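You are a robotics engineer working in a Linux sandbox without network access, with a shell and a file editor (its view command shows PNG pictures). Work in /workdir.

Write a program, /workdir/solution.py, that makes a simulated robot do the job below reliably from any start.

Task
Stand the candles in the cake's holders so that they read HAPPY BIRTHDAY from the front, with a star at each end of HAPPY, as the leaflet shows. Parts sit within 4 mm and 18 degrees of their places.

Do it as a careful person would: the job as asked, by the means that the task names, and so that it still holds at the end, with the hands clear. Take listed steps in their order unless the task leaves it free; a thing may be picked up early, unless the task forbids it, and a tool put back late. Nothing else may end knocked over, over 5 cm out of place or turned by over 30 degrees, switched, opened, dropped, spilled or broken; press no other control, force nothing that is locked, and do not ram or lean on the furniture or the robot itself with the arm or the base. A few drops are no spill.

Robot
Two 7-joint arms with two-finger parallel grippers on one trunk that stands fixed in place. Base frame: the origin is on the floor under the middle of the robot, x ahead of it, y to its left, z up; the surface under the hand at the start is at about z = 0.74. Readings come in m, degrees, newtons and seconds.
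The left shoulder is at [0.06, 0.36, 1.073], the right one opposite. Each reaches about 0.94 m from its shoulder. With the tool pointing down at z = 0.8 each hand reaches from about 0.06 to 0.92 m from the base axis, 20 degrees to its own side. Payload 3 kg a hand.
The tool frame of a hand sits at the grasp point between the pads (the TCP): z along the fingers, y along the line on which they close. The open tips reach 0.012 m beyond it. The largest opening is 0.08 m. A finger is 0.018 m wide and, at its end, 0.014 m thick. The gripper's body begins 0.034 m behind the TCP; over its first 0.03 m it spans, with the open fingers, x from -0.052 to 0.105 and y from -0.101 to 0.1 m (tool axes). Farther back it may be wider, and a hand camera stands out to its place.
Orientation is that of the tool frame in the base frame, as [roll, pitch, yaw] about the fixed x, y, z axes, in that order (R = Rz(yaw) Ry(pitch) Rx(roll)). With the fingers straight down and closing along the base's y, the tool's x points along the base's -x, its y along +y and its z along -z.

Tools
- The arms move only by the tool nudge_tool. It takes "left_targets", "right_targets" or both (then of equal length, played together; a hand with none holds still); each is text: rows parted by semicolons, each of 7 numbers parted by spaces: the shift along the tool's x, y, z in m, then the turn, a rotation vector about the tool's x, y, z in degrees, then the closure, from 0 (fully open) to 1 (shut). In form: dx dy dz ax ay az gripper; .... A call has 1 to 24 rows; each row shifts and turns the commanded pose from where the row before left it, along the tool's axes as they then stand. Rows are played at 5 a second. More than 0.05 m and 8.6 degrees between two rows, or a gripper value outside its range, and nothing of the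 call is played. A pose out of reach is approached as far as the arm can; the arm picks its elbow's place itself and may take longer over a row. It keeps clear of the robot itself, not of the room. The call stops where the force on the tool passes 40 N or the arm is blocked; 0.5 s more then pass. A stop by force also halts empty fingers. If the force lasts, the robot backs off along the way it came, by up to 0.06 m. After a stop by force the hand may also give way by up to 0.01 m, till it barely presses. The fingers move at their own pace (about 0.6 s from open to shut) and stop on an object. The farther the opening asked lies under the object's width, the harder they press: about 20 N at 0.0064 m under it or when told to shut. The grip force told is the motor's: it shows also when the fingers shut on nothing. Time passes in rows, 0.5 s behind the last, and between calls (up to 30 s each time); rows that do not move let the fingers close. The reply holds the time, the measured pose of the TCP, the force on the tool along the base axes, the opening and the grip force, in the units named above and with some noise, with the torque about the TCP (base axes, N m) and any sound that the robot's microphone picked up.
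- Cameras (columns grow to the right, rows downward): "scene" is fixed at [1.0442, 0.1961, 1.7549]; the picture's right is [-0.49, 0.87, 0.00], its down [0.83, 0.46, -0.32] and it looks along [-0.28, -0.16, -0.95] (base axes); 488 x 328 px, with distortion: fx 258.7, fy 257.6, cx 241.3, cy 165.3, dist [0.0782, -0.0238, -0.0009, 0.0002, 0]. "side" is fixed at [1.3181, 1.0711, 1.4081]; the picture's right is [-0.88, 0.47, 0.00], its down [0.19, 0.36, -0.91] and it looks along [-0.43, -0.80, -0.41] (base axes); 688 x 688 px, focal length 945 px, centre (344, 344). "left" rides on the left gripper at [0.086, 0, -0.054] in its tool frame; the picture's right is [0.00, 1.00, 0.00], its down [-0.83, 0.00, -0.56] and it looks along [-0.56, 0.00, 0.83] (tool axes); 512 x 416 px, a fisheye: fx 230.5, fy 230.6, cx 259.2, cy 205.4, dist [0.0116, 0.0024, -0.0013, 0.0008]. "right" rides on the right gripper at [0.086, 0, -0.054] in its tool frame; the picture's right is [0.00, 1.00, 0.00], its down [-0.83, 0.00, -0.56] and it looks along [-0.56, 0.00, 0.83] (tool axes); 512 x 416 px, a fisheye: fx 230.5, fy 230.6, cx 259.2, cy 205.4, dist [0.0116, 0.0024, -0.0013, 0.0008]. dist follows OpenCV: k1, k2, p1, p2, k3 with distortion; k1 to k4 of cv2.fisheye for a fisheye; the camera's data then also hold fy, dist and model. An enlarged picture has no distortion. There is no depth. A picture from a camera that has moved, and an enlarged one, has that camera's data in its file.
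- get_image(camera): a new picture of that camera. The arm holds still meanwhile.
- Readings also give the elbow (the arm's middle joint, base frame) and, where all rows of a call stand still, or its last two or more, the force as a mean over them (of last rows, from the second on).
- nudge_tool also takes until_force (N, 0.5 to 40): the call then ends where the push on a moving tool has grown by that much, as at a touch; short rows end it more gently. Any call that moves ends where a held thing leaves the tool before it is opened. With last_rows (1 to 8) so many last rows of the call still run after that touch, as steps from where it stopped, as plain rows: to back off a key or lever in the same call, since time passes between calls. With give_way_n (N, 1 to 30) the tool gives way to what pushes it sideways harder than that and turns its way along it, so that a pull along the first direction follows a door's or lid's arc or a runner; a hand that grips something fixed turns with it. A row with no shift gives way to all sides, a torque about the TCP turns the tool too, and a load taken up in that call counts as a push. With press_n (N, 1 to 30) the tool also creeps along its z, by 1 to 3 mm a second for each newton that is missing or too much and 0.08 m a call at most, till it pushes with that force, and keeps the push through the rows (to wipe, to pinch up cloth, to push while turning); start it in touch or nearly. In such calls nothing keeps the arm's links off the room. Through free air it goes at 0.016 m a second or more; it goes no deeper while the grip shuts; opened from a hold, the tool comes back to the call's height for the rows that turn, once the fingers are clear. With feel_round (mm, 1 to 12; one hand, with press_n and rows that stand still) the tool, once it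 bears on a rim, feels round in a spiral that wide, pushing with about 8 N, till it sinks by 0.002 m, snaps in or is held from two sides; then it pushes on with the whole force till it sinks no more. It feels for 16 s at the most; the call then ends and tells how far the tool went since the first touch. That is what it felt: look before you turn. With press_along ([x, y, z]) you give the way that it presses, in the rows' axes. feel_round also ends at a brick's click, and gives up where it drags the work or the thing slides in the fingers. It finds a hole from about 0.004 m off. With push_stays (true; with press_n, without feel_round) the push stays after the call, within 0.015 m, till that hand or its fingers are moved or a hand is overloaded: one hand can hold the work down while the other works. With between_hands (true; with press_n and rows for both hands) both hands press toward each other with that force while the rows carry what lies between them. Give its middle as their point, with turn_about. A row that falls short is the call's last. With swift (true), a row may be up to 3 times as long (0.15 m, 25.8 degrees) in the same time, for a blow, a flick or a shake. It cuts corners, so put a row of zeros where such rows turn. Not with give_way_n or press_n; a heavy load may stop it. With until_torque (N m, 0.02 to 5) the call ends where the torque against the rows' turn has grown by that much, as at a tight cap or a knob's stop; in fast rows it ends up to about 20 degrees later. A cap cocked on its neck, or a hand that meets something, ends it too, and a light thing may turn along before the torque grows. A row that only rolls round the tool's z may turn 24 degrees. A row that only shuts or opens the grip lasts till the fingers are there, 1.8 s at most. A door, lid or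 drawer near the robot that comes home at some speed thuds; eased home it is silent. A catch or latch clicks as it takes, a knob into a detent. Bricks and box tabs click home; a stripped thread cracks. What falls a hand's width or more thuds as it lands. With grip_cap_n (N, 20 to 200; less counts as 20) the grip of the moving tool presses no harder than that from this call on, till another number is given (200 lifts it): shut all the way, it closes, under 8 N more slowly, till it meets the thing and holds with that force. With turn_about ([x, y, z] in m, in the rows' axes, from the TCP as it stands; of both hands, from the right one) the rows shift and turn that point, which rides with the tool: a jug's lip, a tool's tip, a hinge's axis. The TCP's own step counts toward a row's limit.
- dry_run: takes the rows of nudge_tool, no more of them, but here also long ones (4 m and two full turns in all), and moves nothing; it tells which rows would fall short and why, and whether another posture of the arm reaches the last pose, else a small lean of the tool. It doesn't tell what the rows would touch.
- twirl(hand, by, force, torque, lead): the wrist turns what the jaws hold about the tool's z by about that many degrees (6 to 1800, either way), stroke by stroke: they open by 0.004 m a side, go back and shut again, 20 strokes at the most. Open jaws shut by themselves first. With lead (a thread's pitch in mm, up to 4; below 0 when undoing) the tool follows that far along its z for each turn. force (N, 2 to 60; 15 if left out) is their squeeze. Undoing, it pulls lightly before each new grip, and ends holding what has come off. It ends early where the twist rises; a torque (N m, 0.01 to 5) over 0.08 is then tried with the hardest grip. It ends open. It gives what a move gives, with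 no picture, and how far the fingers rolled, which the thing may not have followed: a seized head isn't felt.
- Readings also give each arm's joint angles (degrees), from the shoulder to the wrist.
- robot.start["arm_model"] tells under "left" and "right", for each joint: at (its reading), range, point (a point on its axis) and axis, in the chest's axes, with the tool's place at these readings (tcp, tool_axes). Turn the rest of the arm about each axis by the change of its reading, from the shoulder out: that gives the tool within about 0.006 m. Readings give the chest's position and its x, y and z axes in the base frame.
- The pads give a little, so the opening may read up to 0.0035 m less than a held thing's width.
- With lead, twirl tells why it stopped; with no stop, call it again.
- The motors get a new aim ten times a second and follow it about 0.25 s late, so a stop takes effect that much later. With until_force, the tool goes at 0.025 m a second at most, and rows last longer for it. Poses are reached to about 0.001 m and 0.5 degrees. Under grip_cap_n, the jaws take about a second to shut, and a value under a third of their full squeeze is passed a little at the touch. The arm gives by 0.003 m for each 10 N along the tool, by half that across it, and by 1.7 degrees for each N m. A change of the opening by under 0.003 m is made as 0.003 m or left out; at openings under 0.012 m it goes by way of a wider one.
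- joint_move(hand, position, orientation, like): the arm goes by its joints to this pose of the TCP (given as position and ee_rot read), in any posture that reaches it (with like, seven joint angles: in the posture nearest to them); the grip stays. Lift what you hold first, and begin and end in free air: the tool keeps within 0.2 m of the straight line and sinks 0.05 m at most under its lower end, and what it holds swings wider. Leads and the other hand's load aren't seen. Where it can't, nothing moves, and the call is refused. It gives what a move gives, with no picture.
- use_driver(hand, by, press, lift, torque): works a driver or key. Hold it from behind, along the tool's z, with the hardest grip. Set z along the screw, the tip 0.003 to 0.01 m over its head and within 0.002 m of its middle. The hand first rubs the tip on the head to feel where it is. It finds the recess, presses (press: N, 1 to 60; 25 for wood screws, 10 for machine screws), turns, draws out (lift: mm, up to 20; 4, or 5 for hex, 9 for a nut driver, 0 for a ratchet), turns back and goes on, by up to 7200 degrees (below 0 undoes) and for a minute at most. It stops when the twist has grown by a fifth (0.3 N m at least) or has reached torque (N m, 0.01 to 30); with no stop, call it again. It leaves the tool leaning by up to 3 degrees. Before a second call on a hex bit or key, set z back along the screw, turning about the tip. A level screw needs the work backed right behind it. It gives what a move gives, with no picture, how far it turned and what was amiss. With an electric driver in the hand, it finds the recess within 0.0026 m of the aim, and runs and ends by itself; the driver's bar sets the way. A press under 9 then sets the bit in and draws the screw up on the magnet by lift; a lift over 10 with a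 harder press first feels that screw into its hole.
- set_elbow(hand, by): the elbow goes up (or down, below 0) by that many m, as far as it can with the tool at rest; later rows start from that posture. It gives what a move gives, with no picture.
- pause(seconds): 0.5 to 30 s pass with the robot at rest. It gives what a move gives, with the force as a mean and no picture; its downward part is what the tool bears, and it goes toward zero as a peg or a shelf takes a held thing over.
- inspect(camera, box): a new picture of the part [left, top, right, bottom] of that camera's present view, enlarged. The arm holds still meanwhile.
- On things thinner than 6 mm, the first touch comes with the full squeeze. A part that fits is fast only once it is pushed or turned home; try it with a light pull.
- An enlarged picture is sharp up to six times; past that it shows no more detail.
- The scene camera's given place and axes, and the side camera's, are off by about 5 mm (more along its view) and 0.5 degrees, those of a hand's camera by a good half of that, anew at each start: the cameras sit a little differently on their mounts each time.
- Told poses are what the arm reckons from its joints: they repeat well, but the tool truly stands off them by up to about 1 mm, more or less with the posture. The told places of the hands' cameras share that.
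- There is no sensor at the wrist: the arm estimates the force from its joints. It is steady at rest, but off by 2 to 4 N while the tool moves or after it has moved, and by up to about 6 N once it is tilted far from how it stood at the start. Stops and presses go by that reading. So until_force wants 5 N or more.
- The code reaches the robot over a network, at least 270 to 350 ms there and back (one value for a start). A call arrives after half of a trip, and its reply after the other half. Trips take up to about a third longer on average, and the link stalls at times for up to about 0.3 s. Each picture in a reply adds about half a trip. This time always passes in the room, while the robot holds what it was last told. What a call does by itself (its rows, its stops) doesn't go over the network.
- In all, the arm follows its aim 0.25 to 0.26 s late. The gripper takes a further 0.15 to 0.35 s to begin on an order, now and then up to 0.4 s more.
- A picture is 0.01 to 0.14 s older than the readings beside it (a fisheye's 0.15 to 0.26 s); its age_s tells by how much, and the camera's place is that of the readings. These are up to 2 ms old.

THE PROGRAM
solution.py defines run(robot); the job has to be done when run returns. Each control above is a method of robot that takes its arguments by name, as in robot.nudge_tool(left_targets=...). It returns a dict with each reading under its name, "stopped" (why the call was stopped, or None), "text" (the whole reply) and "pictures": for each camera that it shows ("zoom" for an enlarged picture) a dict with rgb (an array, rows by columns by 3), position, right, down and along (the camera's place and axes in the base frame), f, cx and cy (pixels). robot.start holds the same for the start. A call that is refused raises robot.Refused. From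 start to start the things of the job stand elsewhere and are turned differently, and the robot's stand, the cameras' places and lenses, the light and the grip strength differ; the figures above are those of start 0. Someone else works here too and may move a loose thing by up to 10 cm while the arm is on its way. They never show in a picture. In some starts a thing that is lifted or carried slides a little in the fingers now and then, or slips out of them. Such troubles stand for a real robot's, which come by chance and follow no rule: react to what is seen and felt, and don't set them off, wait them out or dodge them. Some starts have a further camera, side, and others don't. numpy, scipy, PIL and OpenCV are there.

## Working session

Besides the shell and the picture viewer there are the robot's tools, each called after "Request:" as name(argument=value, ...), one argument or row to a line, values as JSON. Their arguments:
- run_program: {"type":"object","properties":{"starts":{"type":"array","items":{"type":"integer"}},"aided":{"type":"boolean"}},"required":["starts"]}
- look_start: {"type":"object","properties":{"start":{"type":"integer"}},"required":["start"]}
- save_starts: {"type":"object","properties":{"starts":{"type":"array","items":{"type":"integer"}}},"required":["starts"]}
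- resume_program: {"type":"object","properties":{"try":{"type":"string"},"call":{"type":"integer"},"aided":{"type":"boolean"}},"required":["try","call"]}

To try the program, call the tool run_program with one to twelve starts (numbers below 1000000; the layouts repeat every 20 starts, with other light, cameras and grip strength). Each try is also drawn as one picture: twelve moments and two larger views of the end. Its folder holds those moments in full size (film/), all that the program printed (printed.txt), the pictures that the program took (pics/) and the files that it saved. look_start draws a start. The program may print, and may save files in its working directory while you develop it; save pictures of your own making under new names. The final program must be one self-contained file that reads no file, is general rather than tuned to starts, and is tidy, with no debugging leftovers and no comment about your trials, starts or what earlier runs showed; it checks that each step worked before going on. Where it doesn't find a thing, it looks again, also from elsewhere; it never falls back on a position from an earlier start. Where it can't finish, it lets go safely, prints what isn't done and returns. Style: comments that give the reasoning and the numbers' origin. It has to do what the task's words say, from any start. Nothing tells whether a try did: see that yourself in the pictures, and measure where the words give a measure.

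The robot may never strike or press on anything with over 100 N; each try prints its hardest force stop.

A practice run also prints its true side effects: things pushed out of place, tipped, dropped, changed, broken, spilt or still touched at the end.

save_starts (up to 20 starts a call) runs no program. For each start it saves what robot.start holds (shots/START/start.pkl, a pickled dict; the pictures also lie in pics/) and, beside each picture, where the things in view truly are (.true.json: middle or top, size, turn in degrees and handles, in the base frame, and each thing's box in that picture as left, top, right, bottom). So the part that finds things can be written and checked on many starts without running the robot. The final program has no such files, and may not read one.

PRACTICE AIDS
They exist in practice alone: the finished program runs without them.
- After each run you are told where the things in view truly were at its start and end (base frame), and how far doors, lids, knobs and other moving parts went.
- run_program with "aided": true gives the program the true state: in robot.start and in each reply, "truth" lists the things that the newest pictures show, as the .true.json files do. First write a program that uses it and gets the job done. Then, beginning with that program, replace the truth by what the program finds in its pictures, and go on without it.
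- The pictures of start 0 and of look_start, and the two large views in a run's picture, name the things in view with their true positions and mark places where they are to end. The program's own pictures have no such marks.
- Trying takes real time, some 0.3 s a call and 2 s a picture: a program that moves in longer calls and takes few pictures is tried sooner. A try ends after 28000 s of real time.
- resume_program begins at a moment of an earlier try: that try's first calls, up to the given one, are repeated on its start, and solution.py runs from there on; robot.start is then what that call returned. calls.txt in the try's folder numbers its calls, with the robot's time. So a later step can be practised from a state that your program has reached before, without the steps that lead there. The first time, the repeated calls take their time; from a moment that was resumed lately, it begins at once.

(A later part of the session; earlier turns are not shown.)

Request:
run_program(
  starts=[20,22,24,26,30,32,35,36,39,28],
  aided=true,
)

```text
start 20: the program ran to its end; ended at 192 s after 136 calls; force stops 0; side effects: none; picture: runs/008_start20/film.png
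truly, at the start (base frame, m): birthday cake middle [0.738, 0.097, 0.779], turned 90.0 degrees; star candle middle [0.679, 0.39, 0.778], turned 90.0 degrees; letter h candle middle [0.733, -0.19, 0.778], turned 90.0 degrees; letter a candle middle [0.787, 0.322, 0.778], turned 90.0 degrees; letter p candle middle [0.787, -0.122, 0.778], turned 90.0 degrees; letter p candle middle [0.679, 0.322, 0.778], turned 90.0 degrees; letter y candle middle [0.679, -0.19, 0.778], turned 90.0 degrees; star candle middle [0.841, -0.122, 0.778], turned 90.0 degrees; letter b candle middle [0.841, 0.322, 0.778], turned 90.0 degrees; letter i candle middle [0.787, -0.19, 0.778], turned 90.0 degrees; letter r candle middle [0.733, 0.322, 0.778], turned 90.0 degrees; letter t candle middle [0.679, -0.122, 0.778], turned 90.0 degrees; letter h candle middle [0.787, 0.39, 0.778], turned 90.0 degrees; letter d candle middle [0.841, -0.19, 0.778], turned 90.0 degrees; letter a candle middle [0.733, -0.122, 0.778], turned 90.0 degrees; letter y candle middle [0.733, 0.39, 0.778], turned 90.0 degrees
truly, at the end (base frame, m): birthday cake middle [0.738, 0.097, 0.779], turned 90.0 degrees; star candle middle [0.679, 0.39, 0.778], turned 90.0 degrees; letter h candle middle [0.708, 0.066, 0.83], turned 90.0 degrees; letter a candle middle [0.708, 0.159, 0.83], turned 90.0 degrees; letter p candle middle [0.787, -0.122, 0.778], turned 90.0 degrees; letter p candle middle [0.679, 0.322, 0.778], turned 90.0 degrees; letter y candle middle [0.679, -0.19, 0.778], turned 90.0 degrees; star candle middle [0.841, -0.122, 0.778], turned 90.0 degrees; letter b candle middle [0.841, 0.322, 0.778], turned 90.0 degrees; letter i candle middle [0.787, -0.19, 0.778], turned 90.0 degrees; letter r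 candle middle [0.733, 0.322, 0.778], turned 90.0 degrees; letter t candle middle [0.679, -0.122, 0.778], turned 90.0 degrees; letter h candle middle [0.787, 0.39, 0.778], turned 90.0 degrees; letter d candle middle [0.708, 0.035, 0.83], turned 90.0 degrees; letter a candle middle [0.733, -0.122, 0.778], turned 90.0 degrees; letter y candle middle [0.708, 0.128, 0.83], turned 90.0 degrees
0.7154 0 [-0.6  0.1  0.7] [0.3811, -0.3018, 1.0751] | 0.6712 [-0.4, 1.0, 0.1]
0.6440 10 [-0.3  0.   0.1] [0.362, 0.4128, 1.1869] | 0.5814 [1.8, -1.2, -0.1]
0.6110 0 [-0.1 -0.6  0. ] [0.3499, -0.333, 1.222] | 0.6878 [0.8, 1.7, 0.2]
0.5907 0 [-0.4  0.1 -0.2] [0.3359, 0.426, 1.2358] | 0.6006 [3.2, -4.0, -0.9]

start 22: the program ran to its end; ended at 187 s after 136 calls; force stops 0; side effects: none; picture: runs/008_start22/film.png
truly, at the start (base frame, m): birthday cake middle [0.731, 0.102, 0.779], turned 86.0 degrees; star candle middle [0.623, 0.389, 0.778], turned 92.0 degrees; letter h candle middle [0.683, -0.19, 0.778], turned 90.0 degrees; letter a candle middle [0.733, 0.324, 0.778], turned 92.0 degrees; letter p candle middle [0.737, -0.122, 0.778], turned 90.0 degrees; letter p candle middle [0.625, 0.321, 0.778], turned 92.0 degrees; letter y candle middle [0.629, -0.19, 0.778], turned 90.0 degrees; star candle middle [0.791, -0.122, 0.778], turned 90.0 degrees; letter b candle middle [0.787, 0.325, 0.778], turned 92.0 degrees; letter i candle middle [0.737, -0.19, 0.778], turned 90.0 degrees; letter r candle middle [0.679, 0.322, 0.778], turned 92.0 degrees; letter t candle middle [0.629, -0.122, 0.778], turned 90.0 degrees; letter h candle middle [0.731, 0.392, 0.778], turned 92.0 degrees; letter d candle middle [0.791, -0.19, 0.778], turned 90.0 degrees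; letter a candle middle [0.683, -0.122, 0.778], turned 90.0 degrees; letter y candle middle [0.677, 0.39, 0.778], turned 92.0 degrees
truly, at the end (base frame, m): birthday cake middle [0.731, 0.102, 0.779], turned 86.0 degrees; star candle middle [0.623, 0.389, 0.778], turned 92.0 degrees; letter h candle middle [0.683, -0.19, 0.778], turned 90.0 degrees; letter a candle middle [0.733, 0.324, 0.778], turned 92.0 degrees; letter p candle middle [0.737, -0.122, 0.778], turned 90.0 degrees; letter p candle middle [0.625, 0.321, 0.778], turned 92.0 degrees; letter y candle middle [0.629, -0.19, 0.778], turned 90.0 degrees; star candle middle [0.699, 0.074, 0.83], turned 86.0 degrees; letter b candle middle [0.787, 0.325, 0.778], turned 92.0 degrees; letter i candle middle [0.737, -0.19, 0.778], turned 90.0 degrees; letter r candle middle [0.703, 0.135, 0.83], turned 86.0 degrees; letter t candle middle [0.629, -0.122, 0.778], turned 90.0 degrees; letter h candle middle [0.731, 0.392, 0.778], turned 92.0 degrees; letter d candle middle [0.697, 0.043, 0.83], turned 86.0 degrees; letter a candle middle [0.683, -0.122, 0.778], turned 90.0 degrees; letter y candle middle [0.706, 0.166, 0.83], turned 86.0 degrees
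0.6604 10 [-0.8  0.3  0.3] [0.375, -0.373, 1.16] | 0.6457 [0.6, 2.9, 1.7]
0.5353 0 [-0.3  0.8 -0.4] [0.3099, 0.4392, 1.2679] | 0.5863 [-0.3, 0.8, 0.9]
0.6851 0 [-0.5 -0.2 -0.1] [0.377, -0.312, 1.135] | 0.6842 [1.4, 1.3, 1.6]
0.5377 0 [-0.1  0.5 -0.7] [0.3179, 0.4148, 1.2659] | 0.5938 [-1.5, -0.8, -0.4]

start 24: the program ran to its end; ended at 187 s after 136 calls; force stops 0; side effects: none; picture: runs/008_start24/film.png
truly, at the start (base frame, m): birthday cake middle [0.702, 0.091, 0.779], turned 91.0 degrees; star candle middle [0.629, 0.39, 0.778], turned 90.0 degrees; letter h candle middle [0.683, -0.19, 0.778], turned 90.0 degrees; letter a candle middle [0.737, 0.322, 0.778], turned 90.0 degrees; letter p candle middle [0.737, -0.122, 0.778], turned 90.0 degrees; letter p candle middle [0.629, 0.322, 0.778], turned 90.0 degrees; letter y candle middle [0.629, -0.19, 0.778], turned 90.0 degrees; star candle middle [0.791, -0.122, 0.778], turned 90.0 degrees; letter b candle middle [0.791, 0.322, 0.778], turned 90.0 degrees; letter i candle middle [0.737, -0.19, 0.778], turned 90.0 degrees; letter r candle middle [0.683, 0.322, 0.778], turned 90.0 degrees; letter t candle middle [0.629, -0.122, 0.778], turned 90.0 degrees; letter h candle middle [0.737, 0.39, 0.778], turned 90.0 degrees; letter d candle middle [0.791, -0.19, 0.778], turned 90.0 degrees; letter a candle middle [0.683, -0.122, 0.778], turned 90.0 degrees; letter y candle middle [0.683, 0.39, 0.778], turned 90.0 degrees
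truly, at the end (base frame, m): birthday cake middle [0.702, 0.091, 0.779], turned 91.0 degrees; star candle middle [0.671, 0.121, 0.83], turned 91.0 degrees; letter h candle middle [0.683, -0.19, 0.778], turned 90.0 degrees; letter a candle middle [0.736, 0.322, 0.778], turned 90.0 degrees; letter p candle middle [0.737, -0.122, 0.778], turned 90.0 degrees; letter p candle middle [0.628, 0.322, 0.778], turned 90.0 degrees; letter y candle middle [0.673, 0.059, 0.83], turned 91.0 degrees; star candle middle [0.791, -0.122, 0.778], turned 90.0 degrees; letter b candle middle [0.79, 0.322, 0.778], turned 90.0 degrees; letter i candle middle [0.737, -0.19, 0.778], turned 90.0 degrees; letter r candle middle [0.682, 0.322, 0.778], turned 90.0 degrees; letter t candle middle [0.629, -0.122, 0.778], turned 90.0 degrees; letter h candle middle [0.736, 0.39, 0.778], turned 90.0 degrees; letter d candle middle [0.673, 0.028, 0.83], turned 91.0 degrees; letter a candle middle [0.683, -0.122, 0.778], turned 90.0 degrees; letter y candle middle [0.67, 0.152, 0.83], turned 91.0 degrees
0.6670 0 [-0.4  0.2  1. ] [0.3719, -0.3319, 1.1651] | 0.6381 [-2.2, 0.0, -0.5]
0.5412 0 [-1.2  0.3  0.2] [0.313, 0.4281, 1.2679] | 0.5576 [-2.1, 1.0, 0.6]
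0.5117 0 [0.2 0.8 0.1] [0.3101, -0.3469, 1.2829] | 0.6547 [-1.4, -0.4, -1.5]
0.4879 0 [-0.3  0.  -1.1] [0.29, 0.4261, 1.295] | 0.5687 [-1.8, -0.6, 4.6]

start 26: the program ran to its end; ended at 182 s after 136 calls; force stops 0; side effects: none; picture: runs/008_start26/film.png
truly, at the start (base frame, m): birthday cake middle [0.645, -0.052, 0.779], turned 92.0 degrees; star candle middle [0.579, 0.24, 0.778], turned 90.0 degrees; letter h candle middle [0.633, -0.34, 0.778], turned 90.0 degrees; letter a candle middle [0.687, 0.172, 0.778], turned 90.0 degrees; letter p candle middle [0.687, -0.272, 0.778], turned 90.0 degrees; letter p candle middle [0.579, 0.172, 0.778], turned 90.0 degrees; letter y candle middle [0.579, -0.34, 0.778], turned 90.0 degrees; star candle middle [0.741, -0.272, 0.778], turned 90.0 degrees; letter b candle middle [0.741, 0.172, 0.778], turned 90.0 degrees; letter i candle middle [0.687, -0.34, 0.778], turned 90.0 degrees; letter r candle middle [0.633, 0.172, 0.778], turned 90.0 degrees; letter t candle middle [0.579, -0.272, 0.778], turned 90.0 degrees; letter h candle middle [0.687, 0.24, 0.778], turned 90.0 degrees; letter d candle middle [0.741, -0.34, 0.778], turned 90.0 degrees; letter a candle middle [0.633, -0.272, 0.778], turned 90.0 degrees; letter y candle middle [0.633, 0.24, 0.778], turned 90.0 degrees
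truly, at the end (base frame, m): birthday cake middle [0.645, -0.052, 0.779], turned 92.0 degrees; star candle middle [0.613, 0.009, 0.83], turned 92.0 degrees; letter h candle middle [0.633, -0.34, 0.778], turned 90.0 degrees; letter a candle middle [0.687, 0.172, 0.778], turned 90.0 degrees; letter p candle middle [0.616, -0.084, 0.83], turned 92.0 degrees; letter p candle middle [0.579, 0.172, 0.778], turned 90.0 degrees; letter y candle middle [0.579, -0.34, 0.778], turned 90.0 degrees; star candle middle [0.741, -0.272, 0.778], turned 90.0 degrees; letter b candle middle [0.614, -0.022, 0.83], turned 92.0 degrees; letter i candle middle [0.687, -0.34, 0.778], turned 90.0 degrees; letter r candle middle [0.633, 0.172, 0.778], turned 90.0 degrees; letter t candle middle [0.579, -0.272, 0.778], turned 90.0 degrees; letter h candle middle [0.687, 0.24, 0.778], turned 90.0 degrees; letter d candle middle [0.617, -0.115, 0.83], turned 92.0 degrees; letter a candle middle [0.633, -0.272, 0.778], turned 90.0 degrees; letter y candle middle [0.633, 0.24, 0.778], turned 90.0 degrees
0.5983 0 [ 0.  -0.4  0. ] [0.3421, -0.4208, 1.2249] | 0.5211 [1.3, 1.4, -0.1]
0.4513 0 [0.4 0.1 0.6] [0.2871, 0.395, 1.3049] | 0.5673 [-1.0, 0.2, 0.3]
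0.5505 0 [ 0.  -0.3 -0.1] [0.327, -0.3999, 1.2559] | 0.5332 [0.4, 0.7, -0.3]
0.6232 0 [-0.2  0.9 -0.7] [0.3611, 0.36, 1.1991] | 0.5853 [-0.9, 0.0, 0.9]

start 30: the program ran to its end; ended at 185 s after 136 calls; force stops 0; side effects: none; picture: runs/008_start30/film.png
truly, at the start (base frame, m): birthday cake middle [0.765, -0.06, 0.779], turned 91.0 degrees; star candle middle [0.679, 0.24, 0.778], turned 90.0 degrees; letter h candle middle [0.733, -0.34, 0.778], turned 90.0 degrees; letter a candle middle [0.787, 0.172, 0.778], turned 90.0 degrees; letter p candle middle [0.787, -0.272, 0.778], turned 90.0 degrees; letter p candle middle [0.679, 0.172, 0.778], turned 90.0 degrees; letter y candle middle [0.679, -0.34, 0.778], turned 90.0 degrees; star candle middle [0.841, -0.272, 0.778], turned 90.0 degrees; letter b candle middle [0.841, 0.172, 0.778], turned 90.0 degrees; letter i candle middle [0.787, -0.34, 0.778], turned 90.0 degrees; letter r candle middle [0.733, 0.172, 0.778], turned 90.0 degrees; letter t candle middle [0.679, -0.272, 0.778], turned 90.0 degrees; letter h candle middle [0.787, 0.24, 0.778], turned 90.0 degrees; letter d candle middle [0.841, -0.34, 0.778], turned 90.0 degrees; letter a candle middle [0.733, -0.272, 0.778], turned 90.0 degrees; letter y candle middle [0.733, 0.24, 0.778], turned 90.0 degrees
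truly, at the end (base frame, m): birthday cake middle [0.765, -0.06, 0.779], turned 91.0 degrees; star candle middle [0.734, -0.03, 0.83], turned 91.0 degrees; letter h candle middle [0.735, -0.092, 0.83], turned 91.0 degrees; letter a candle middle [0.734, 0.001, 0.83], turned 91.0 degrees; letter p candle middle [0.787, -0.272, 0.778], turned 90.0 degrees; letter p candle middle [0.678, 0.172, 0.778], turned 90.0 degrees; letter y candle middle [0.679, -0.34, 0.778], turned 90.0 degrees; star candle middle [0.841, -0.272, 0.778], turned 90.0 degrees; letter b candle middle [0.84, 0.172, 0.778], turned 90.0 degrees; letter i candle middle [0.787, -0.34, 0.778], turned 90.0 degrees; letter r candle middle [0.732, 0.172, 0.778], turned 90.0 degrees; letter t candle middle [0.679, -0.272, 0.778], turned 90.0 degrees; letter h candle middle [0.786, 0.24, 0.778], turned 90.0 degrees; letter d candle middle [0.736, -0.123, 0.83], turned 91.0 degrees; letter a candle middle [0.733, -0.272, 0.778], turned 90.0 degrees; letter y candle middle [0.732, 0.24, 0.778], turned 90.0 degrees
0.6975 0 [ 0.2 -0.8  0.6] [0.3822, -0.3748, 1.1231] | 0.6289 [-3.1, -0.6, 0.7]
0.6674 0 [-1.5 -0.2  0.3] [0.3719, 0.328, 1.1659] | 0.6757 [0.4, -0.4, 1.1]
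0.5906 10 [ 0.  -0.8 -0.3] [0.3391, -0.413, 1.2349] | 0.6278 [-1.2, -1.6, 0.7]
0.5429 10 [-1.1  0.3  0. ] [0.3261, 0.3979, 1.259] | 0.6740 [0.1, 1.3, 0.4]

start 32: the program ran to its end; ended at 181 s after 136 calls; force stops 0; side effects: none; picture: runs/008_start32/film.png
truly, at the start (base frame, m): birthday cake middle [0.62, -0.091, 0.779], turned 90.0 degrees; star candle middle [0.574, 0.191, 0.778], turned 90.0 degrees; letter h candle middle [0.633, -0.39, 0.778], turned 90.0 degrees; letter a candle middle [0.683, 0.124, 0.778], turned 90.0 degrees; letter p candle middle [0.687, -0.322, 0.778], turned 90.0 degrees; letter p candle middle [0.575, 0.123, 0.778], turned 90.0 degrees; letter y candle middle [0.579, -0.39, 0.778], turned 90.0 degrees; star candle middle [0.741, -0.322, 0.778], turned 90.0 degrees; letter b candle middle [0.737, 0.124, 0.778], turned 90.0 degrees; letter i candle middle [0.687, -0.39, 0.778], turned 90.0 degrees; letter r candle middle [0.629, 0.123, 0.778], turned 90.0 degrees; letter t candle middle [0.579, -0.322, 0.778], turned 90.0 degrees; letter h candle middle [0.682, 0.192, 0.778], turned 90.0 degrees; letter d candle middle [0.741, -0.39, 0.778], turned 90.0 degrees; letter a candle middle [0.633, -0.322, 0.778], turned 90.0 degrees; letter y candle middle [0.628, 0.191, 0.778], turned 90.0 degrees
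truly, at the end (base frame, m): birthday cake middle [0.62, -0.091, 0.779], turned 90.0 degrees; star candle middle [0.574, 0.191, 0.778], turned 90.0 degrees; letter h candle middle [0.632, -0.39, 0.778], turned 90.0 degrees; letter a candle middle [0.591, -0.06, 0.83], turned 90.0 degrees; letter p candle middle [0.686, -0.322, 0.778], turned 90.0 degrees; letter p candle middle [0.575, 0.123, 0.778], turned 90.0 degrees; letter y candle middle [0.578, -0.39, 0.778], turned 90.0 degrees; star candle middle [0.59, -0.122, 0.83], turned 90.0 degrees; letter b candle middle [0.737, 0.124, 0.778], turned 90.0 degrees; letter i candle middle [0.686, -0.39, 0.778], turned 90.0 degrees; letter r candle middle [0.59, -0.029, 0.83], turned 90.0 degrees; letter t candle middle [0.578, -0.322, 0.778], turned 90.0 degrees; letter h candle middle [0.682, 0.192, 0.778], turned 90.0 degrees; letter d candle middle [0.59, -0.153, 0.83], turned 90.0 degrees; letter a candle middle [0.633, -0.322, 0.778], turned 90.0 degrees; letter y candle middle [0.628, 0.191, 0.778], turned 90.0 degrees
0.5986 0 [ 0.1 -0.2  0.4] [0.3382, -0.436, 1.2262] | 0.4814 [0.1, 0.7, 0.8]
0.5226 10 [-0.1  0.5 -0.5] [0.332, 0.386, 1.2521] | 0.5502 [-1.2, 0.9, 0.6]
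0.5990 0 [ 0.8 -0.4  0.4] [0.345, -0.4121, 1.2241] | 0.4934 [1.1, -0.4, 1.1]
0.5833 0 [ 0.1  1.4 -0.6] [0.35, 0.3583, 1.2241] | 0.5886 [-0.1, 0.5, 0.2]

start 35: the program ran to its end; ended at 186 s after 136 calls; force stops 0; side effects: none; picture: runs/008_start35/film.png
truly, at the start (base frame, m): birthday cake middle [0.577, 0.003, 0.779], turned 94.0 degrees; star candle middle [0.529, 0.29, 0.778], turned 90.0 degrees; letter h candle middle [0.583, -0.29, 0.778], turned 90.0 degrees; letter a candle middle [0.637, 0.222, 0.778], turned 90.0 degrees; letter p candle middle [0.637, -0.222, 0.778], turned 90.0 degrees; letter p candle middle [0.529, 0.222, 0.778], turned 90.0 degrees; letter y candle middle [0.529, -0.29, 0.778], turned 90.0 degrees; star candle middle [0.691, -0.222, 0.778], turned 90.0 degrees; letter b candle middle [0.691, 0.222, 0.778], turned 90.0 degrees; letter i candle middle [0.637, -0.29, 0.778], turned 90.0 degrees; letter r candle middle [0.583, 0.222, 0.778], turned 90.0 degrees; letter t candle middle [0.529, -0.222, 0.778], turned 90.0 degrees; letter h candle middle [0.637, 0.29, 0.778], turned 90.0 degrees; letter d candle middle [0.691, -0.29, 0.778], turned 90.0 degrees; letter a candle middle [0.583, -0.222, 0.778], turned 90.0 degrees; letter y candle middle [0.583, 0.29, 0.778], turned 90.0 degrees
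truly, at the end (base frame, m): birthday cake middle [0.577, 0.003, 0.779], turned 94.0 degrees; star candle middle [0.529, 0.29, 0.778], turned 90.0 degrees; letter h candle middle [0.583, -0.29, 0.778], turned 90.0 degrees; letter a candle middle [0.637, 0.222, 0.778], turned 90.0 degrees; letter p candle middle [0.637, -0.222, 0.778], turned 90.0 degrees; letter p candle middle [0.529, 0.222, 0.778], turned 90.0 degrees; letter y candle middle [0.529, -0.29, 0.778], turned 90.0 degrees; star candle middle [0.691, -0.222, 0.778], turned 90.0 degrees; letter b candle middle [0.543, 0.063, 0.83], turned 94.0 degrees; letter i candle middle [0.549, -0.03, 0.83], turned 94.0 degrees; letter r candle middle [0.545, 0.032, 0.83], turned 94.0 degrees; letter t candle middle [0.529, -0.222, 0.778], turned 90.0 degrees; letter h candle middle [0.637, 0.29, 0.778], turned 90.0 degrees; letter d candle middle [0.551, -0.061, 0.83], turned 94.0 degrees; letter a candle middle [0.583, -0.222, 0.778], turned 90.0 degrees; letter y candle middle [0.583, 0.29, 0.778], turned 90.0 degrees
0.5523 0 [-1.   0.5  0.3] [0.3249, -0.3908, 1.261] | 0.4877 [-0.8, -0.1, 0.3]
0.5632 0 [-0.2  0.2  0.2] [0.335, 0.3811, 1.247] | 0.4794 [-0.8, -0.5, 0.3]
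0.4992 0 [-1.   0.2 -0.1] [0.3021, -0.3881, 1.2901] | 0.5026 [0.4, 0.6, 0.9]
0.4525 10 [-0.3 -0.1 -0.5] [0.29, 0.3932, 1.3019] | 0.4776 [-1.4, -1.4, -0.2]

start 36: the program ran to its end; ended at 195 s after 136 calls; force stops 0; side effects: none; picture: runs/008_start36/film.png
truly, at the start (base frame, m): birthday cake middle [0.714, 0.044, 0.779], turned 92.0 degrees; star candle middle [0.629, 0.34, 0.778], turned 90.0 degrees; letter h candle middle [0.683, -0.24, 0.778], turned 90.0 degrees; letter a candle middle [0.737, 0.272, 0.778], turned 90.0 degrees; letter p candle middle [0.737, -0.172, 0.778], turned 90.0 degrees; letter p candle middle [0.629, 0.272, 0.778], turned 90.0 degrees; letter y candle middle [0.629, -0.24, 0.778], turned 90.0 degrees; star candle middle [0.791, -0.172, 0.778], turned 90.0 degrees; letter b candle middle [0.791, 0.272, 0.778], turned 90.0 degrees; letter i candle middle [0.737, -0.24, 0.778], turned 90.0 degrees; letter r candle middle [0.683, 0.272, 0.778], turned 90.0 degrees; letter t candle middle [0.629, -0.172, 0.778], turned 90.0 degrees; letter h candle middle [0.737, 0.34, 0.778], turned 90.0 degrees; letter d candle middle [0.791, -0.24, 0.778], turned 90.0 degrees; letter a candle middle [0.683, -0.172, 0.778], turned 90.0 degrees; letter y candle middle [0.683, 0.34, 0.778], turned 90.0 degrees
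truly, at the end (base frame, m): birthday cake middle [0.714, 0.044, 0.779], turned 92.0 degrees; star candle middle [0.629, 0.34, 0.778], turned 90.0 degrees; letter h candle middle [0.685, 0.012, 0.83], turned 92.0 degrees; letter a candle middle [0.737, 0.272, 0.778], turned 90.0 degrees; letter p candle middle [0.736, -0.172, 0.778], turned 90.0 degrees; letter p candle middle [0.682, 0.105, 0.83], turned 92.0 degrees; letter y candle middle [0.628, -0.239, 0.778], turned 90.0 degrees; star candle middle [0.79, -0.172, 0.778], turned 90.0 degrees; letter b candle middle [0.791, 0.272, 0.778], turned 90.0 degrees; letter i candle middle [0.736, -0.24, 0.778], turned 90.0 degrees; letter r candle middle [0.683, 0.272, 0.778], turned 90.0 degrees; letter t candle middle [0.628, -0.172, 0.778], turned 90.0 degrees; letter h candle middle [0.737, 0.34, 0.778], turned 90.0 degrees; letter d candle middle [0.686, -0.019, 0.83], turned 92.0 degrees; letter a candle middle [0.682, -0.172, 0.778], turned 90.0 degrees; letter y candle middle [0.683, 0.074, 0.83], turned 92.0 degrees
0.6573 0 [-0.9  0.1 -0.1] [0.3699, -0.3621, 1.175] | 0.6254 [-1.5, 1.2, -0.4]
0.4938 0 [0.2 0.3 0.4] [0.302, 0.396, 1.289] | 0.5845 [0.3, 0.6, -0.8]
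0.5468 10 [-1.2  0.3 -0.8] [0.3281, -0.4009, 1.255] | 0.6238 [-2.2, 0.1, -0.8]
0.5408 0 [ 0.  -0.1  0.2] [0.3168, 0.424, 1.2637] | 0.5978 [-1.4, 0.7, -0.4]

start 39: the program ran to its end; ended at 192 s after 136 calls; force stops 0; side effects: none; picture: runs/008_start39/film.png
truly, at the start (base frame, m): birthday cake middle [0.724, 0.049, 0.779], turned 89.0 degrees; star candle middle [0.629, 0.34, 0.778], turned 90.0 degrees; letter h candle middle [0.683, -0.234, 0.778], turned 89.0 degrees; letter a candle middle [0.737, 0.272, 0.778], turned 90.0 degrees; letter p candle middle [0.738, -0.166, 0.778], turned 89.0 degrees; letter p candle middle [0.629, 0.272, 0.778], turned 90.0 degrees; letter y candle middle [0.629, -0.233, 0.778], turned 89.0 degrees; star candle middle [0.792, -0.166, 0.778], turned 89.0 degrees; letter b candle middle [0.791, 0.272, 0.778], turned 90.0 degrees; letter i candle middle [0.737, -0.234, 0.778], turned 89.0 degrees; letter r candle middle [0.683, 0.272, 0.778], turned 90.0 degrees; letter t candle middle [0.63, -0.165, 0.778], turned 89.0 degrees; letter h candle middle [0.737, 0.34, 0.778], turned 90.0 degrees; letter d candle middle [0.791, -0.234, 0.778], turned 89.0 degrees; letter a candle middle [0.684, -0.165, 0.778], turned 89.0 degrees; letter y candle middle [0.683, 0.34, 0.778], turned 90.0 degrees
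truly, at the end (base frame, m): birthday cake middle [0.724, 0.049, 0.779], turned 89.0 degrees; star candle middle [0.695, 0.112, 0.83], turned 89.0 degrees; letter h candle middle [0.683, -0.234, 0.778], turned 89.0 degrees; letter a candle middle [0.737, 0.272, 0.778], turned 90.0 degrees; letter p candle middle [0.738, -0.166, 0.778], turned 89.0 degrees; letter p candle middle [0.629, 0.272, 0.778], turned 90.0 degrees; letter y candle middle [0.694, 0.019, 0.83], turned 89.0 degrees; star candle middle [0.792, -0.167, 0.778], turned 89.0 degrees; letter b candle middle [0.791, 0.272, 0.778], turned 90.0 degrees; letter i candle middle [0.737, -0.234, 0.778], turned 89.0 degrees; letter r candle middle [0.694, 0.081, 0.83], turned 89.0 degrees; letter t candle middle [0.63, -0.165, 0.778], turned 89.0 degrees; letter h candle middle [0.737, 0.34, 0.778], turned 90.0 degrees; letter d candle middle [0.693, -0.012, 0.83], turned 89.0 degrees; letter a candle middle [0.684, -0.165, 0.778], turned 89.0 degrees; letter y candle middle [0.683, 0.34, 0.778], turned 90.0 degrees
0.6531 10 [-0.2 -0.1  0. ] [0.3701, -0.3858, 1.1711] | 0.6179 [-0.5, -1.9, -0.7]
0.4877 10 [-0.5  0.1 -0.1] [0.291, 0.447, 1.287] | 0.5831 [-0.2, 0.2, -0.6]
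0.5009 0 [-0.5  0.3 -0.8] [0.3079, -0.379, 1.2851] | 0.6503 [-2.6, 0.2, 0.5]
0.5466 0 [-0.4  0.  -0.6] [0.3261, 0.3949, 1.26] | 0.6057 [-0.1, -0.7, -1.5]

start 28: the program ran to its end; ended at 185 s after 136 calls; force stops 0; side effects: none; picture: runs/008_start28/film.png
truly, at the start (base frame, m): birthday cake middle [0.601, -0.098, 0.779], turned 84.0 degrees; star candle middle [0.529, 0.19, 0.778], turned 90.0 degrees; letter h candle middle [0.583, -0.39, 0.778], turned 90.0 degrees; letter a candle middle [0.637, 0.122, 0.778], turned 90.0 degrees; letter p candle middle [0.637, -0.322, 0.778], turned 90.0 degrees; letter p candle middle [0.529, 0.122, 0.778], turned 90.0 degrees; letter y candle middle [0.529, -0.39, 0.778], turned 90.0 degrees; star candle middle [0.691, -0.322, 0.778], turned 90.0 degrees; letter b candle middle [0.691, 0.122, 0.778], turned 90.0 degrees; letter i candle middle [0.637, -0.39, 0.778], turned 90.0 degrees; letter r candle middle [0.583, 0.122, 0.778], turned 90.0 degrees; letter t candle middle [0.529, -0.322, 0.778], turned 90.0 degrees; letter h candle middle [0.637, 0.19, 0.778], turned 90.0 degrees; letter d candle middle [0.691, -0.39, 0.778], turned 90.0 degrees; letter a candle middle [0.583, -0.322, 0.778], turned 90.0 degrees; letter y candle middle [0.583, 0.19, 0.778], turned 90.0 degrees
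truly, at the end (base frame, m): birthday cake middle [0.601, -0.098, 0.779], turned 84.0 degrees; star candle middle [0.578, -0.033, 0.83], turned 84.0 degrees; letter h candle middle [0.568, -0.126, 0.83], turned 84.0 degrees; letter a candle middle [0.637, 0.122, 0.778], turned 90.0 degrees; letter p candle middle [0.637, -0.322, 0.778], turned 90.0 degrees; letter p candle middle [0.529, 0.122, 0.778], turned 90.0 degrees; letter y candle middle [0.529, -0.39, 0.778], turned 90.0 degrees; star candle middle [0.691, -0.322, 0.778], turned 90.0 degrees; letter b candle middle [0.691, 0.122, 0.778], turned 90.0 degrees; letter i candle middle [0.637, -0.39, 0.778], turned 90.0 degrees; letter r candle middle [0.583, 0.122, 0.778], turned 90.0 degrees; letter t candle middle [0.529, -0.322, 0.778], turned 90.0 degrees; letter h candle middle [0.637, 0.19, 0.778], turned 90.0 degrees; letter d candle middle [0.565, -0.156, 0.83], turned 84.0 degrees; letter a candle middle [0.583, -0.322, 0.778], turned 90.0 degrees; letter y candle middle [0.574, -0.064, 0.83], turned 84.0 degrees
0.5491 0 [-0.4 -1.1  0.3] [0.3157, -0.4349, 1.2609] | 0.4566 [0.0, -0.2, 0.2]
0.4180 0 [-0.6 -0.5  0. ] [0.2752, 0.368, 1.3191] | 0.5624 [2.0, 0.5, 1.6]
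0.4426 0 [-0.4 -1.4 -0.1] [0.2681, -0.4259, 1.3159] | 0.4718 [0.7, -0.1, 0.9]
0.4597 10 [-0.7 -1.3 -0.3] [0.2971, 0.39, 1.2949] | 0.5607 [-2.0, 0.0, 1.0]
```

```bash
cd /workdir; ls; ls runs | tail -40; cat util.py; cat base.py; cat exp.py
```

```text
aided_v1.py
base.py
exp.py
mont.py
my
pics
reach.py
runs
shots
solution.py
start0
t1.py
util.py
002_start0
003_start1
004_start1
005_start1
005_start3
005_start5
005_start7
005_start8
005_start9
006_start11
006_start13
006_start14
006_start15
006_start17
006_start18
006_start21
006_start23
006_start25
006_start27
007_start1
008_start20
008_start22
008_start24
008_start26
008_start28
008_start30
008_start32
008_start35
008_start36
008_start39
import numpy as np, cv2, json, pickle, glob
def load_pic(path):
    d=json.load(open(path.replace('.png','.json')))
    d={k:(np.array(v,float) if isinstance(v,list) else v) for k,v in d.items()}
    d['rgb']=cv2.imread(path)[:,:,::-1].copy()
    return d
def axes(p): return np.array([p['right'],p['down'],p['along']],float)
def K(p): return np.array([[p['f'],0,p['cx']],[0,p.get('fy',p['f']),p['cy']],[0,0,1.]])
def project(p,X):
    X=np.atleast_2d(np.array(X,float)); c=(X-p['position'])@axes(p).T
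    m=p.get('model')
    if m=='fisheye':
        r=np.hypot(c[:,0],c[:,1]); th=np.arctan2(r,c[:,2]); k=p['dist']
        td=th*(1+k[0]*th**2+k[1]*th**4+k[2]*th**6+k[3]*th**8); xy=c[:,:2]*(td/np.maximum(r,1e-12))[:,None]
        return xy*[p['f'],p['fy']]+[p['cx'],p['cy']]
    d=p.get('dist',np.zeros(5))
    return cv2.projectPoints(c,np.zeros(3),np.zeros(3),K(p),np.array(d,float))[0][:,0]
def rays(p,uv):
    uv=np.atleast_2d(np.array(uv,float)); m=p.get('model')
    if m=='fisheye': xy=cv2.fisheye.undistortPoints(uv[:,None],K(p),np.array(p['dist']))[:,0]
    else: xy=cv2.undistortPoints(uv[:,None],K(p),np.array(p.get('dist',np.zeros(5)),float))[:,0]
    d=np.c_[xy,np.ones(len(xy))]@axes(p)
    return d/np.linalg.norm(d,axis=1)[:,None]
def onz(p,uv,z):
    d=rays(p,uv); return p['position']+d*((z-p['position'][2])/d[:,2])[:,None]
def tri(obs):
    A=np.zeros((3,3));b=np.zeros(3)
    for p,uv in obs:
        d=rays(p,uv)[0];M=np.eye(3)-np.outer(d,d);A+=M;b+=M@p['position']
    X=np.linalg.solve(A,b)
    return X,[np.round(project(p,X)[0]-uv,1) for p,uv in obs]
def start(s): return pickle.load(open(f'/workdir/shots/{s}/start.pkl','rb'))
def truth(s):
    th={}
    for f in glob.glob(f'/workdir/shots/{s}/pics/*.true.json'):
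        for t in json.load(open(f))['things']: th[(t['name'],tuple(t['centre']))]=t
    return list(th.values())
import numpy as np, cv2, pickle
from scipy.spatial.transform import Rotation as Rot

def down(yaw, lean=0.0):
    """tool frame: fingers down, tool x at azimuth yaw"""
    return (Rot.from_euler('z',yaw,degrees=True)*Rot.from_euler('x',180,degrees=True)*Rot.from_euler('y',lean,degrees=True)).as_matrix()
class Bot:
    def __init__(s,robot):
        s.r=robot; s.last=robot.start; s.grip={'left':0.,'right':0.}; s.log=[]; s.cmd={h:s.pose(h) for h in ('left','right')}
    def pose(s,h):
        return np.array(s.last[h+'_position']), Rot.from_euler('xyz',s.last[h+'_ee_rot'],degrees=True).as_matrix()
    def rows(s,h,way,step=0.04,grip=None):
        p,R=s.cmd[h]; g=s.grip[h] if grip is None else grip; out=[]
        for q,Q in way:
            q=np.array(q,float); Q=R if Q is None else Q
            rv=Rot.from_matrix(R.T@Q).as_rotvec()
            n=max(1,int(np.ceil(max(np.linalg.norm(q-p)/step,np.degrees(np.linalg.norm(rv))/8))))
            for i in range(n):
                Ri=R@Rot.from_rotvec(rv*i/n).as_matrix()
                out.append(np.r_[Ri.T@(q-p)/n,np.degrees(rv)/n,g])
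            p,R=q,Q
        s.cmd[h]=(p,R)
        return out
    def play(s,h,rows,**kw):
        for i in range(0,len(rows),24):
            s.last=s.r.nudge_tool(**{h+'_targets':'; '.join(' '.join('%.5f'%v for v in r) for r in rows[i:i+24])},**kw)
            s.grip[h]=rows[-1][6]
            if s.last['stopped']: break
        return s.last
    def go(s,h,p,R=None,step=0.04,grip=None,**kw):
        s.play(h,s.rows(h,[(p,R)],step,grip),**kw)
        q,Q=s.pose(h)
        if VERB: print(h,'err mm',np.round((q-p)*1000,1),'rot',None if R is None else np.round(Rot.from_matrix(Q@R.T).as_rotvec(degrees=True),2),'F',s.last[h+'_contact_force'],'w',s.last[h+'_width'],s.last[h+'_finger_force'],'t',s.last['clock'])
        return s.last
    def rest(s,h,t=0.5):
        s.last=s.r.pause(seconds=t); q,Q=s.pose(h); p,R=s.cmd[h]
        print('   rest err mm',np.round((q-p)*1000,1),'rot',np.round(Rot.from_matrix(Q@R.T).as_rotvec(degrees=True),2),'F',s.last.get(h+'_mean force'),'t',s.last['clock'])
    def truth(s,name,near=None):
        r=s.r.get_image(camera='scene'); T=[t for t in r['truth'] if name in t['name']]
        if near is not None: T=sorted(T,key=lambda t:np.linalg.norm(np.array(t['centre'])-near))[:1]
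        print('   TRUTH',T); return T
    def close(s,h,g,**kw):
        s.play(h,[np.r_[np.zeros(6),g]],**kw)
        if VERB: print(h,'grip',g,s.last[h+'_width'],s.last[h+'_finger_force'],s.last[h+'_contact_force'],'t',s.last['clock'])
    def zoom(s,cam,box):
        r=s.r.inspect(camera=cam,box=[int(b) for b in box]); s.log.append((cam,box,{k:v for k,v in r.items() if k!='pictures'})); return r['pictures']['zoom']
    def pic(s,cam):
        r=s.r.get_image(camera=cam); s.log.append((cam,None,{k:v for k,v in r.items() if k!='pictures'})); return r['pictures'][cam]
    def aim(s,h,X,half):
        """zoom of hand camera h on world point X, half-size in m"""
        p,R=s.pose(h); c=p+R@np.array([0.086,0,-0.054]); A=np.array([[0,1,0],[-0.827,0,-0.562],[-0.562,0,0.827]])@R.T
        v=A@(np.array(X)-c); r=np.hypot(v[0],v[1]); th=np.arctan2(r,v[2]); k=s.r.start['pictures'][h]
        u=np.array([k['cx'],k['cy']])+k['f']*th*v[:2]/r; w=k['f']*half/np.linalg.norm(v)
        return s.zoom(h,[max(0,u[0]-w),max(0,u[1]-w),min(512,u[0]+w),min(416,u[1]+w)])
VERB=False
SH={'left':np.array([0.06,0.36,1.073]),'right':np.array([0.06,-0.36,1.073])}
def wd(h,p,R):
    z=R[:,2]; v=np.array(p)-0.2071*z-SH[h]; a=v@z; return np.hypot(np.sqrt(v@v-a*a)-0.088,a)
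def pull(h,p,R,lim):
    p=np.array(p,float)
    while wd(h,p,R)>lim:
        v=SH[h][:2]-p[:2]; p[:2]+=0.004*v/np.linalg.norm(v)
    return p
def run(robot):
    b=Bot(robot); out=[]
    def rec(tag,h,pic,**kw): out.append(dict(tag=tag,h=h,pic=pic,pose=b.pose(h),width=b.last[h+'_width'],truth=b.log[-1][2]['truth'],**kw))
    def settle(h): b.play(h,[np.r_[np.zeros(6),b.grip[h]]])
    T=robot.start['truth']; ck=[t for t in T if 'cake' in t['name']][0]; c=np.array(ck['centre']); yaw=ck['yaw']-90
    a=np.radians(yaw); ex=np.array([np.cos(a),np.sin(a),0]); ey=np.array([-ex[1],ex[0],0])
    side={'left':1,'right':-1}
    for h,sg in side.items():
        p,R=b.pose(h); b.go(h,[p[0],p[1],1.1],R); b.go(h,[0.62,sg*0.36,1.1],down(sg*90))
    for h,sg in side.items(): rec('wide',h,b.pic(h))
    for h,sg in side.items(): rec('cakezoom',h,b.aim(h,c+[0,0,0.03],0.2))
    for h,sg in side.items():
        C=[t for t in T if 'candle' in t['name'] and (t['centre'][1]-c[1])*sg>0]; m=np.mean([t['centre'] for t in C],0)
        b.go(h,[m[0]-0.23,m[1],1.07],down(180)); rec('rack',h,b.aim(h,m,0.125))
        P=pull(h,[c[0],c[1]+sg*0.02,0.93],down(0),0.69)
        b.go(h,[*P[:2],1.07],down(180))
        for q,y in ((P,180),(P,90),(P,45),(P+[-0.0,sg*0.05,-0.03],90)):
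            b.go(h,q,down(sg*y)); settle(h); rec('cal',h,b.pic(h))
        b.go(h,[m[0],m[1]+sg*0.1,0.98],down(sg*90),grip=0.7)
    import random; rng=random.Random(int(c[0]*1000))
    used=[]
    for n in range(4):
        h=['right','left'][n%2]; sg=side[h]
        C=[t for t in T if 'candle' in t['name'] and (t['centre'][1]-c[1])*sg>0]; m=np.mean([t['centre'] for t in C],0)
        C=[t for t in C if t not in used]
        t=[t for t in C if ' d ' in t['name']][0] if n==0 else rng.choice(C); used.append(t)
        p=np.array(t['centre']); p[2]=0.789
        q=c+ex*-0.030+ey*0.031*[-2,2,-1,1][n]; q[2]=0.845
        al=rng.choice([0,0,10])
        R0=down(t['yaw']-90+sg*90,-al); R1=down(yaw+sg*90,-al)
        if max(wd(h,p,R0),wd(h,q,R1))>0.7185: print('skip',t['name'],wd(h,p,R0),wd(h,q,R1)); continue
        b.go(h,pull(h,p+[0,0,0.11],R0,0.715),R0,grip=0.7)
        b.go(h,p+[rng.uniform(-.003,0.001),rng.uniform(-.003,.003),0.04],R0); settle(h); rec('hover',h,b.aim(h,p-[0,0,0.005],0.035),name=t['name'],at=p)
        b.go(h,p+[0,0,0.03],R0); b.go(h,p,R0,step=0.01)
        print('%.4f'%wd(h,p,R0),al,np.round((b.pose(h)[0]-p)*1000,1),b.last[h+'_elbow'],end=' | ')
        b.close(h,1.0,grip_cap_n=20)
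        b.go(h,p+[0,0,0.03],R0,step=0.01); b.go(h,pull(h,p+[0,0,0.115],R0,0.715),R0,step=0.02)
        v=pull(h,q-ex*0.04-sg*ey*0.02+[0,0,0.06],R1,0.712); b.go(h,v,R1); settle(h)
        rec('cake',h,b.pic(h),name=t['name'],at=q)
        rec('held',h,b.aim(h,b.pose(h)[0]+[0,0,-0.008],0.032),name=t['name'],at=q)
        b.go(h,q+[0,0,0.055],R1); b.go(h,q+[0,0,0.016],R1,step=0.015); settle(h)
        rec('held2',h,b.aim(h,b.pose(h)[0]+[0,0,-0.008],0.032),name=t['name'],at=q)
        b.go(h,q,R1,step=0.002); print('%.4f'%wd(h,q,R1),b.last[h+'_contact_force'])
        b.close(h,0.7); b.go(h,q+[0,0,0.045],R1,step=0.015); settle(h)
        rec('placed',h,b.aim(h,q-[0,0,0.008],0.035),name=t['name'],at=q)
        b.go(h,q+[0,0,0.06],R1); b.go(h,[m[0],m[1]+sg*0.1,0.96],down(sg*90))
    pickle.dump(out,open('data.pkl','wb'))
```

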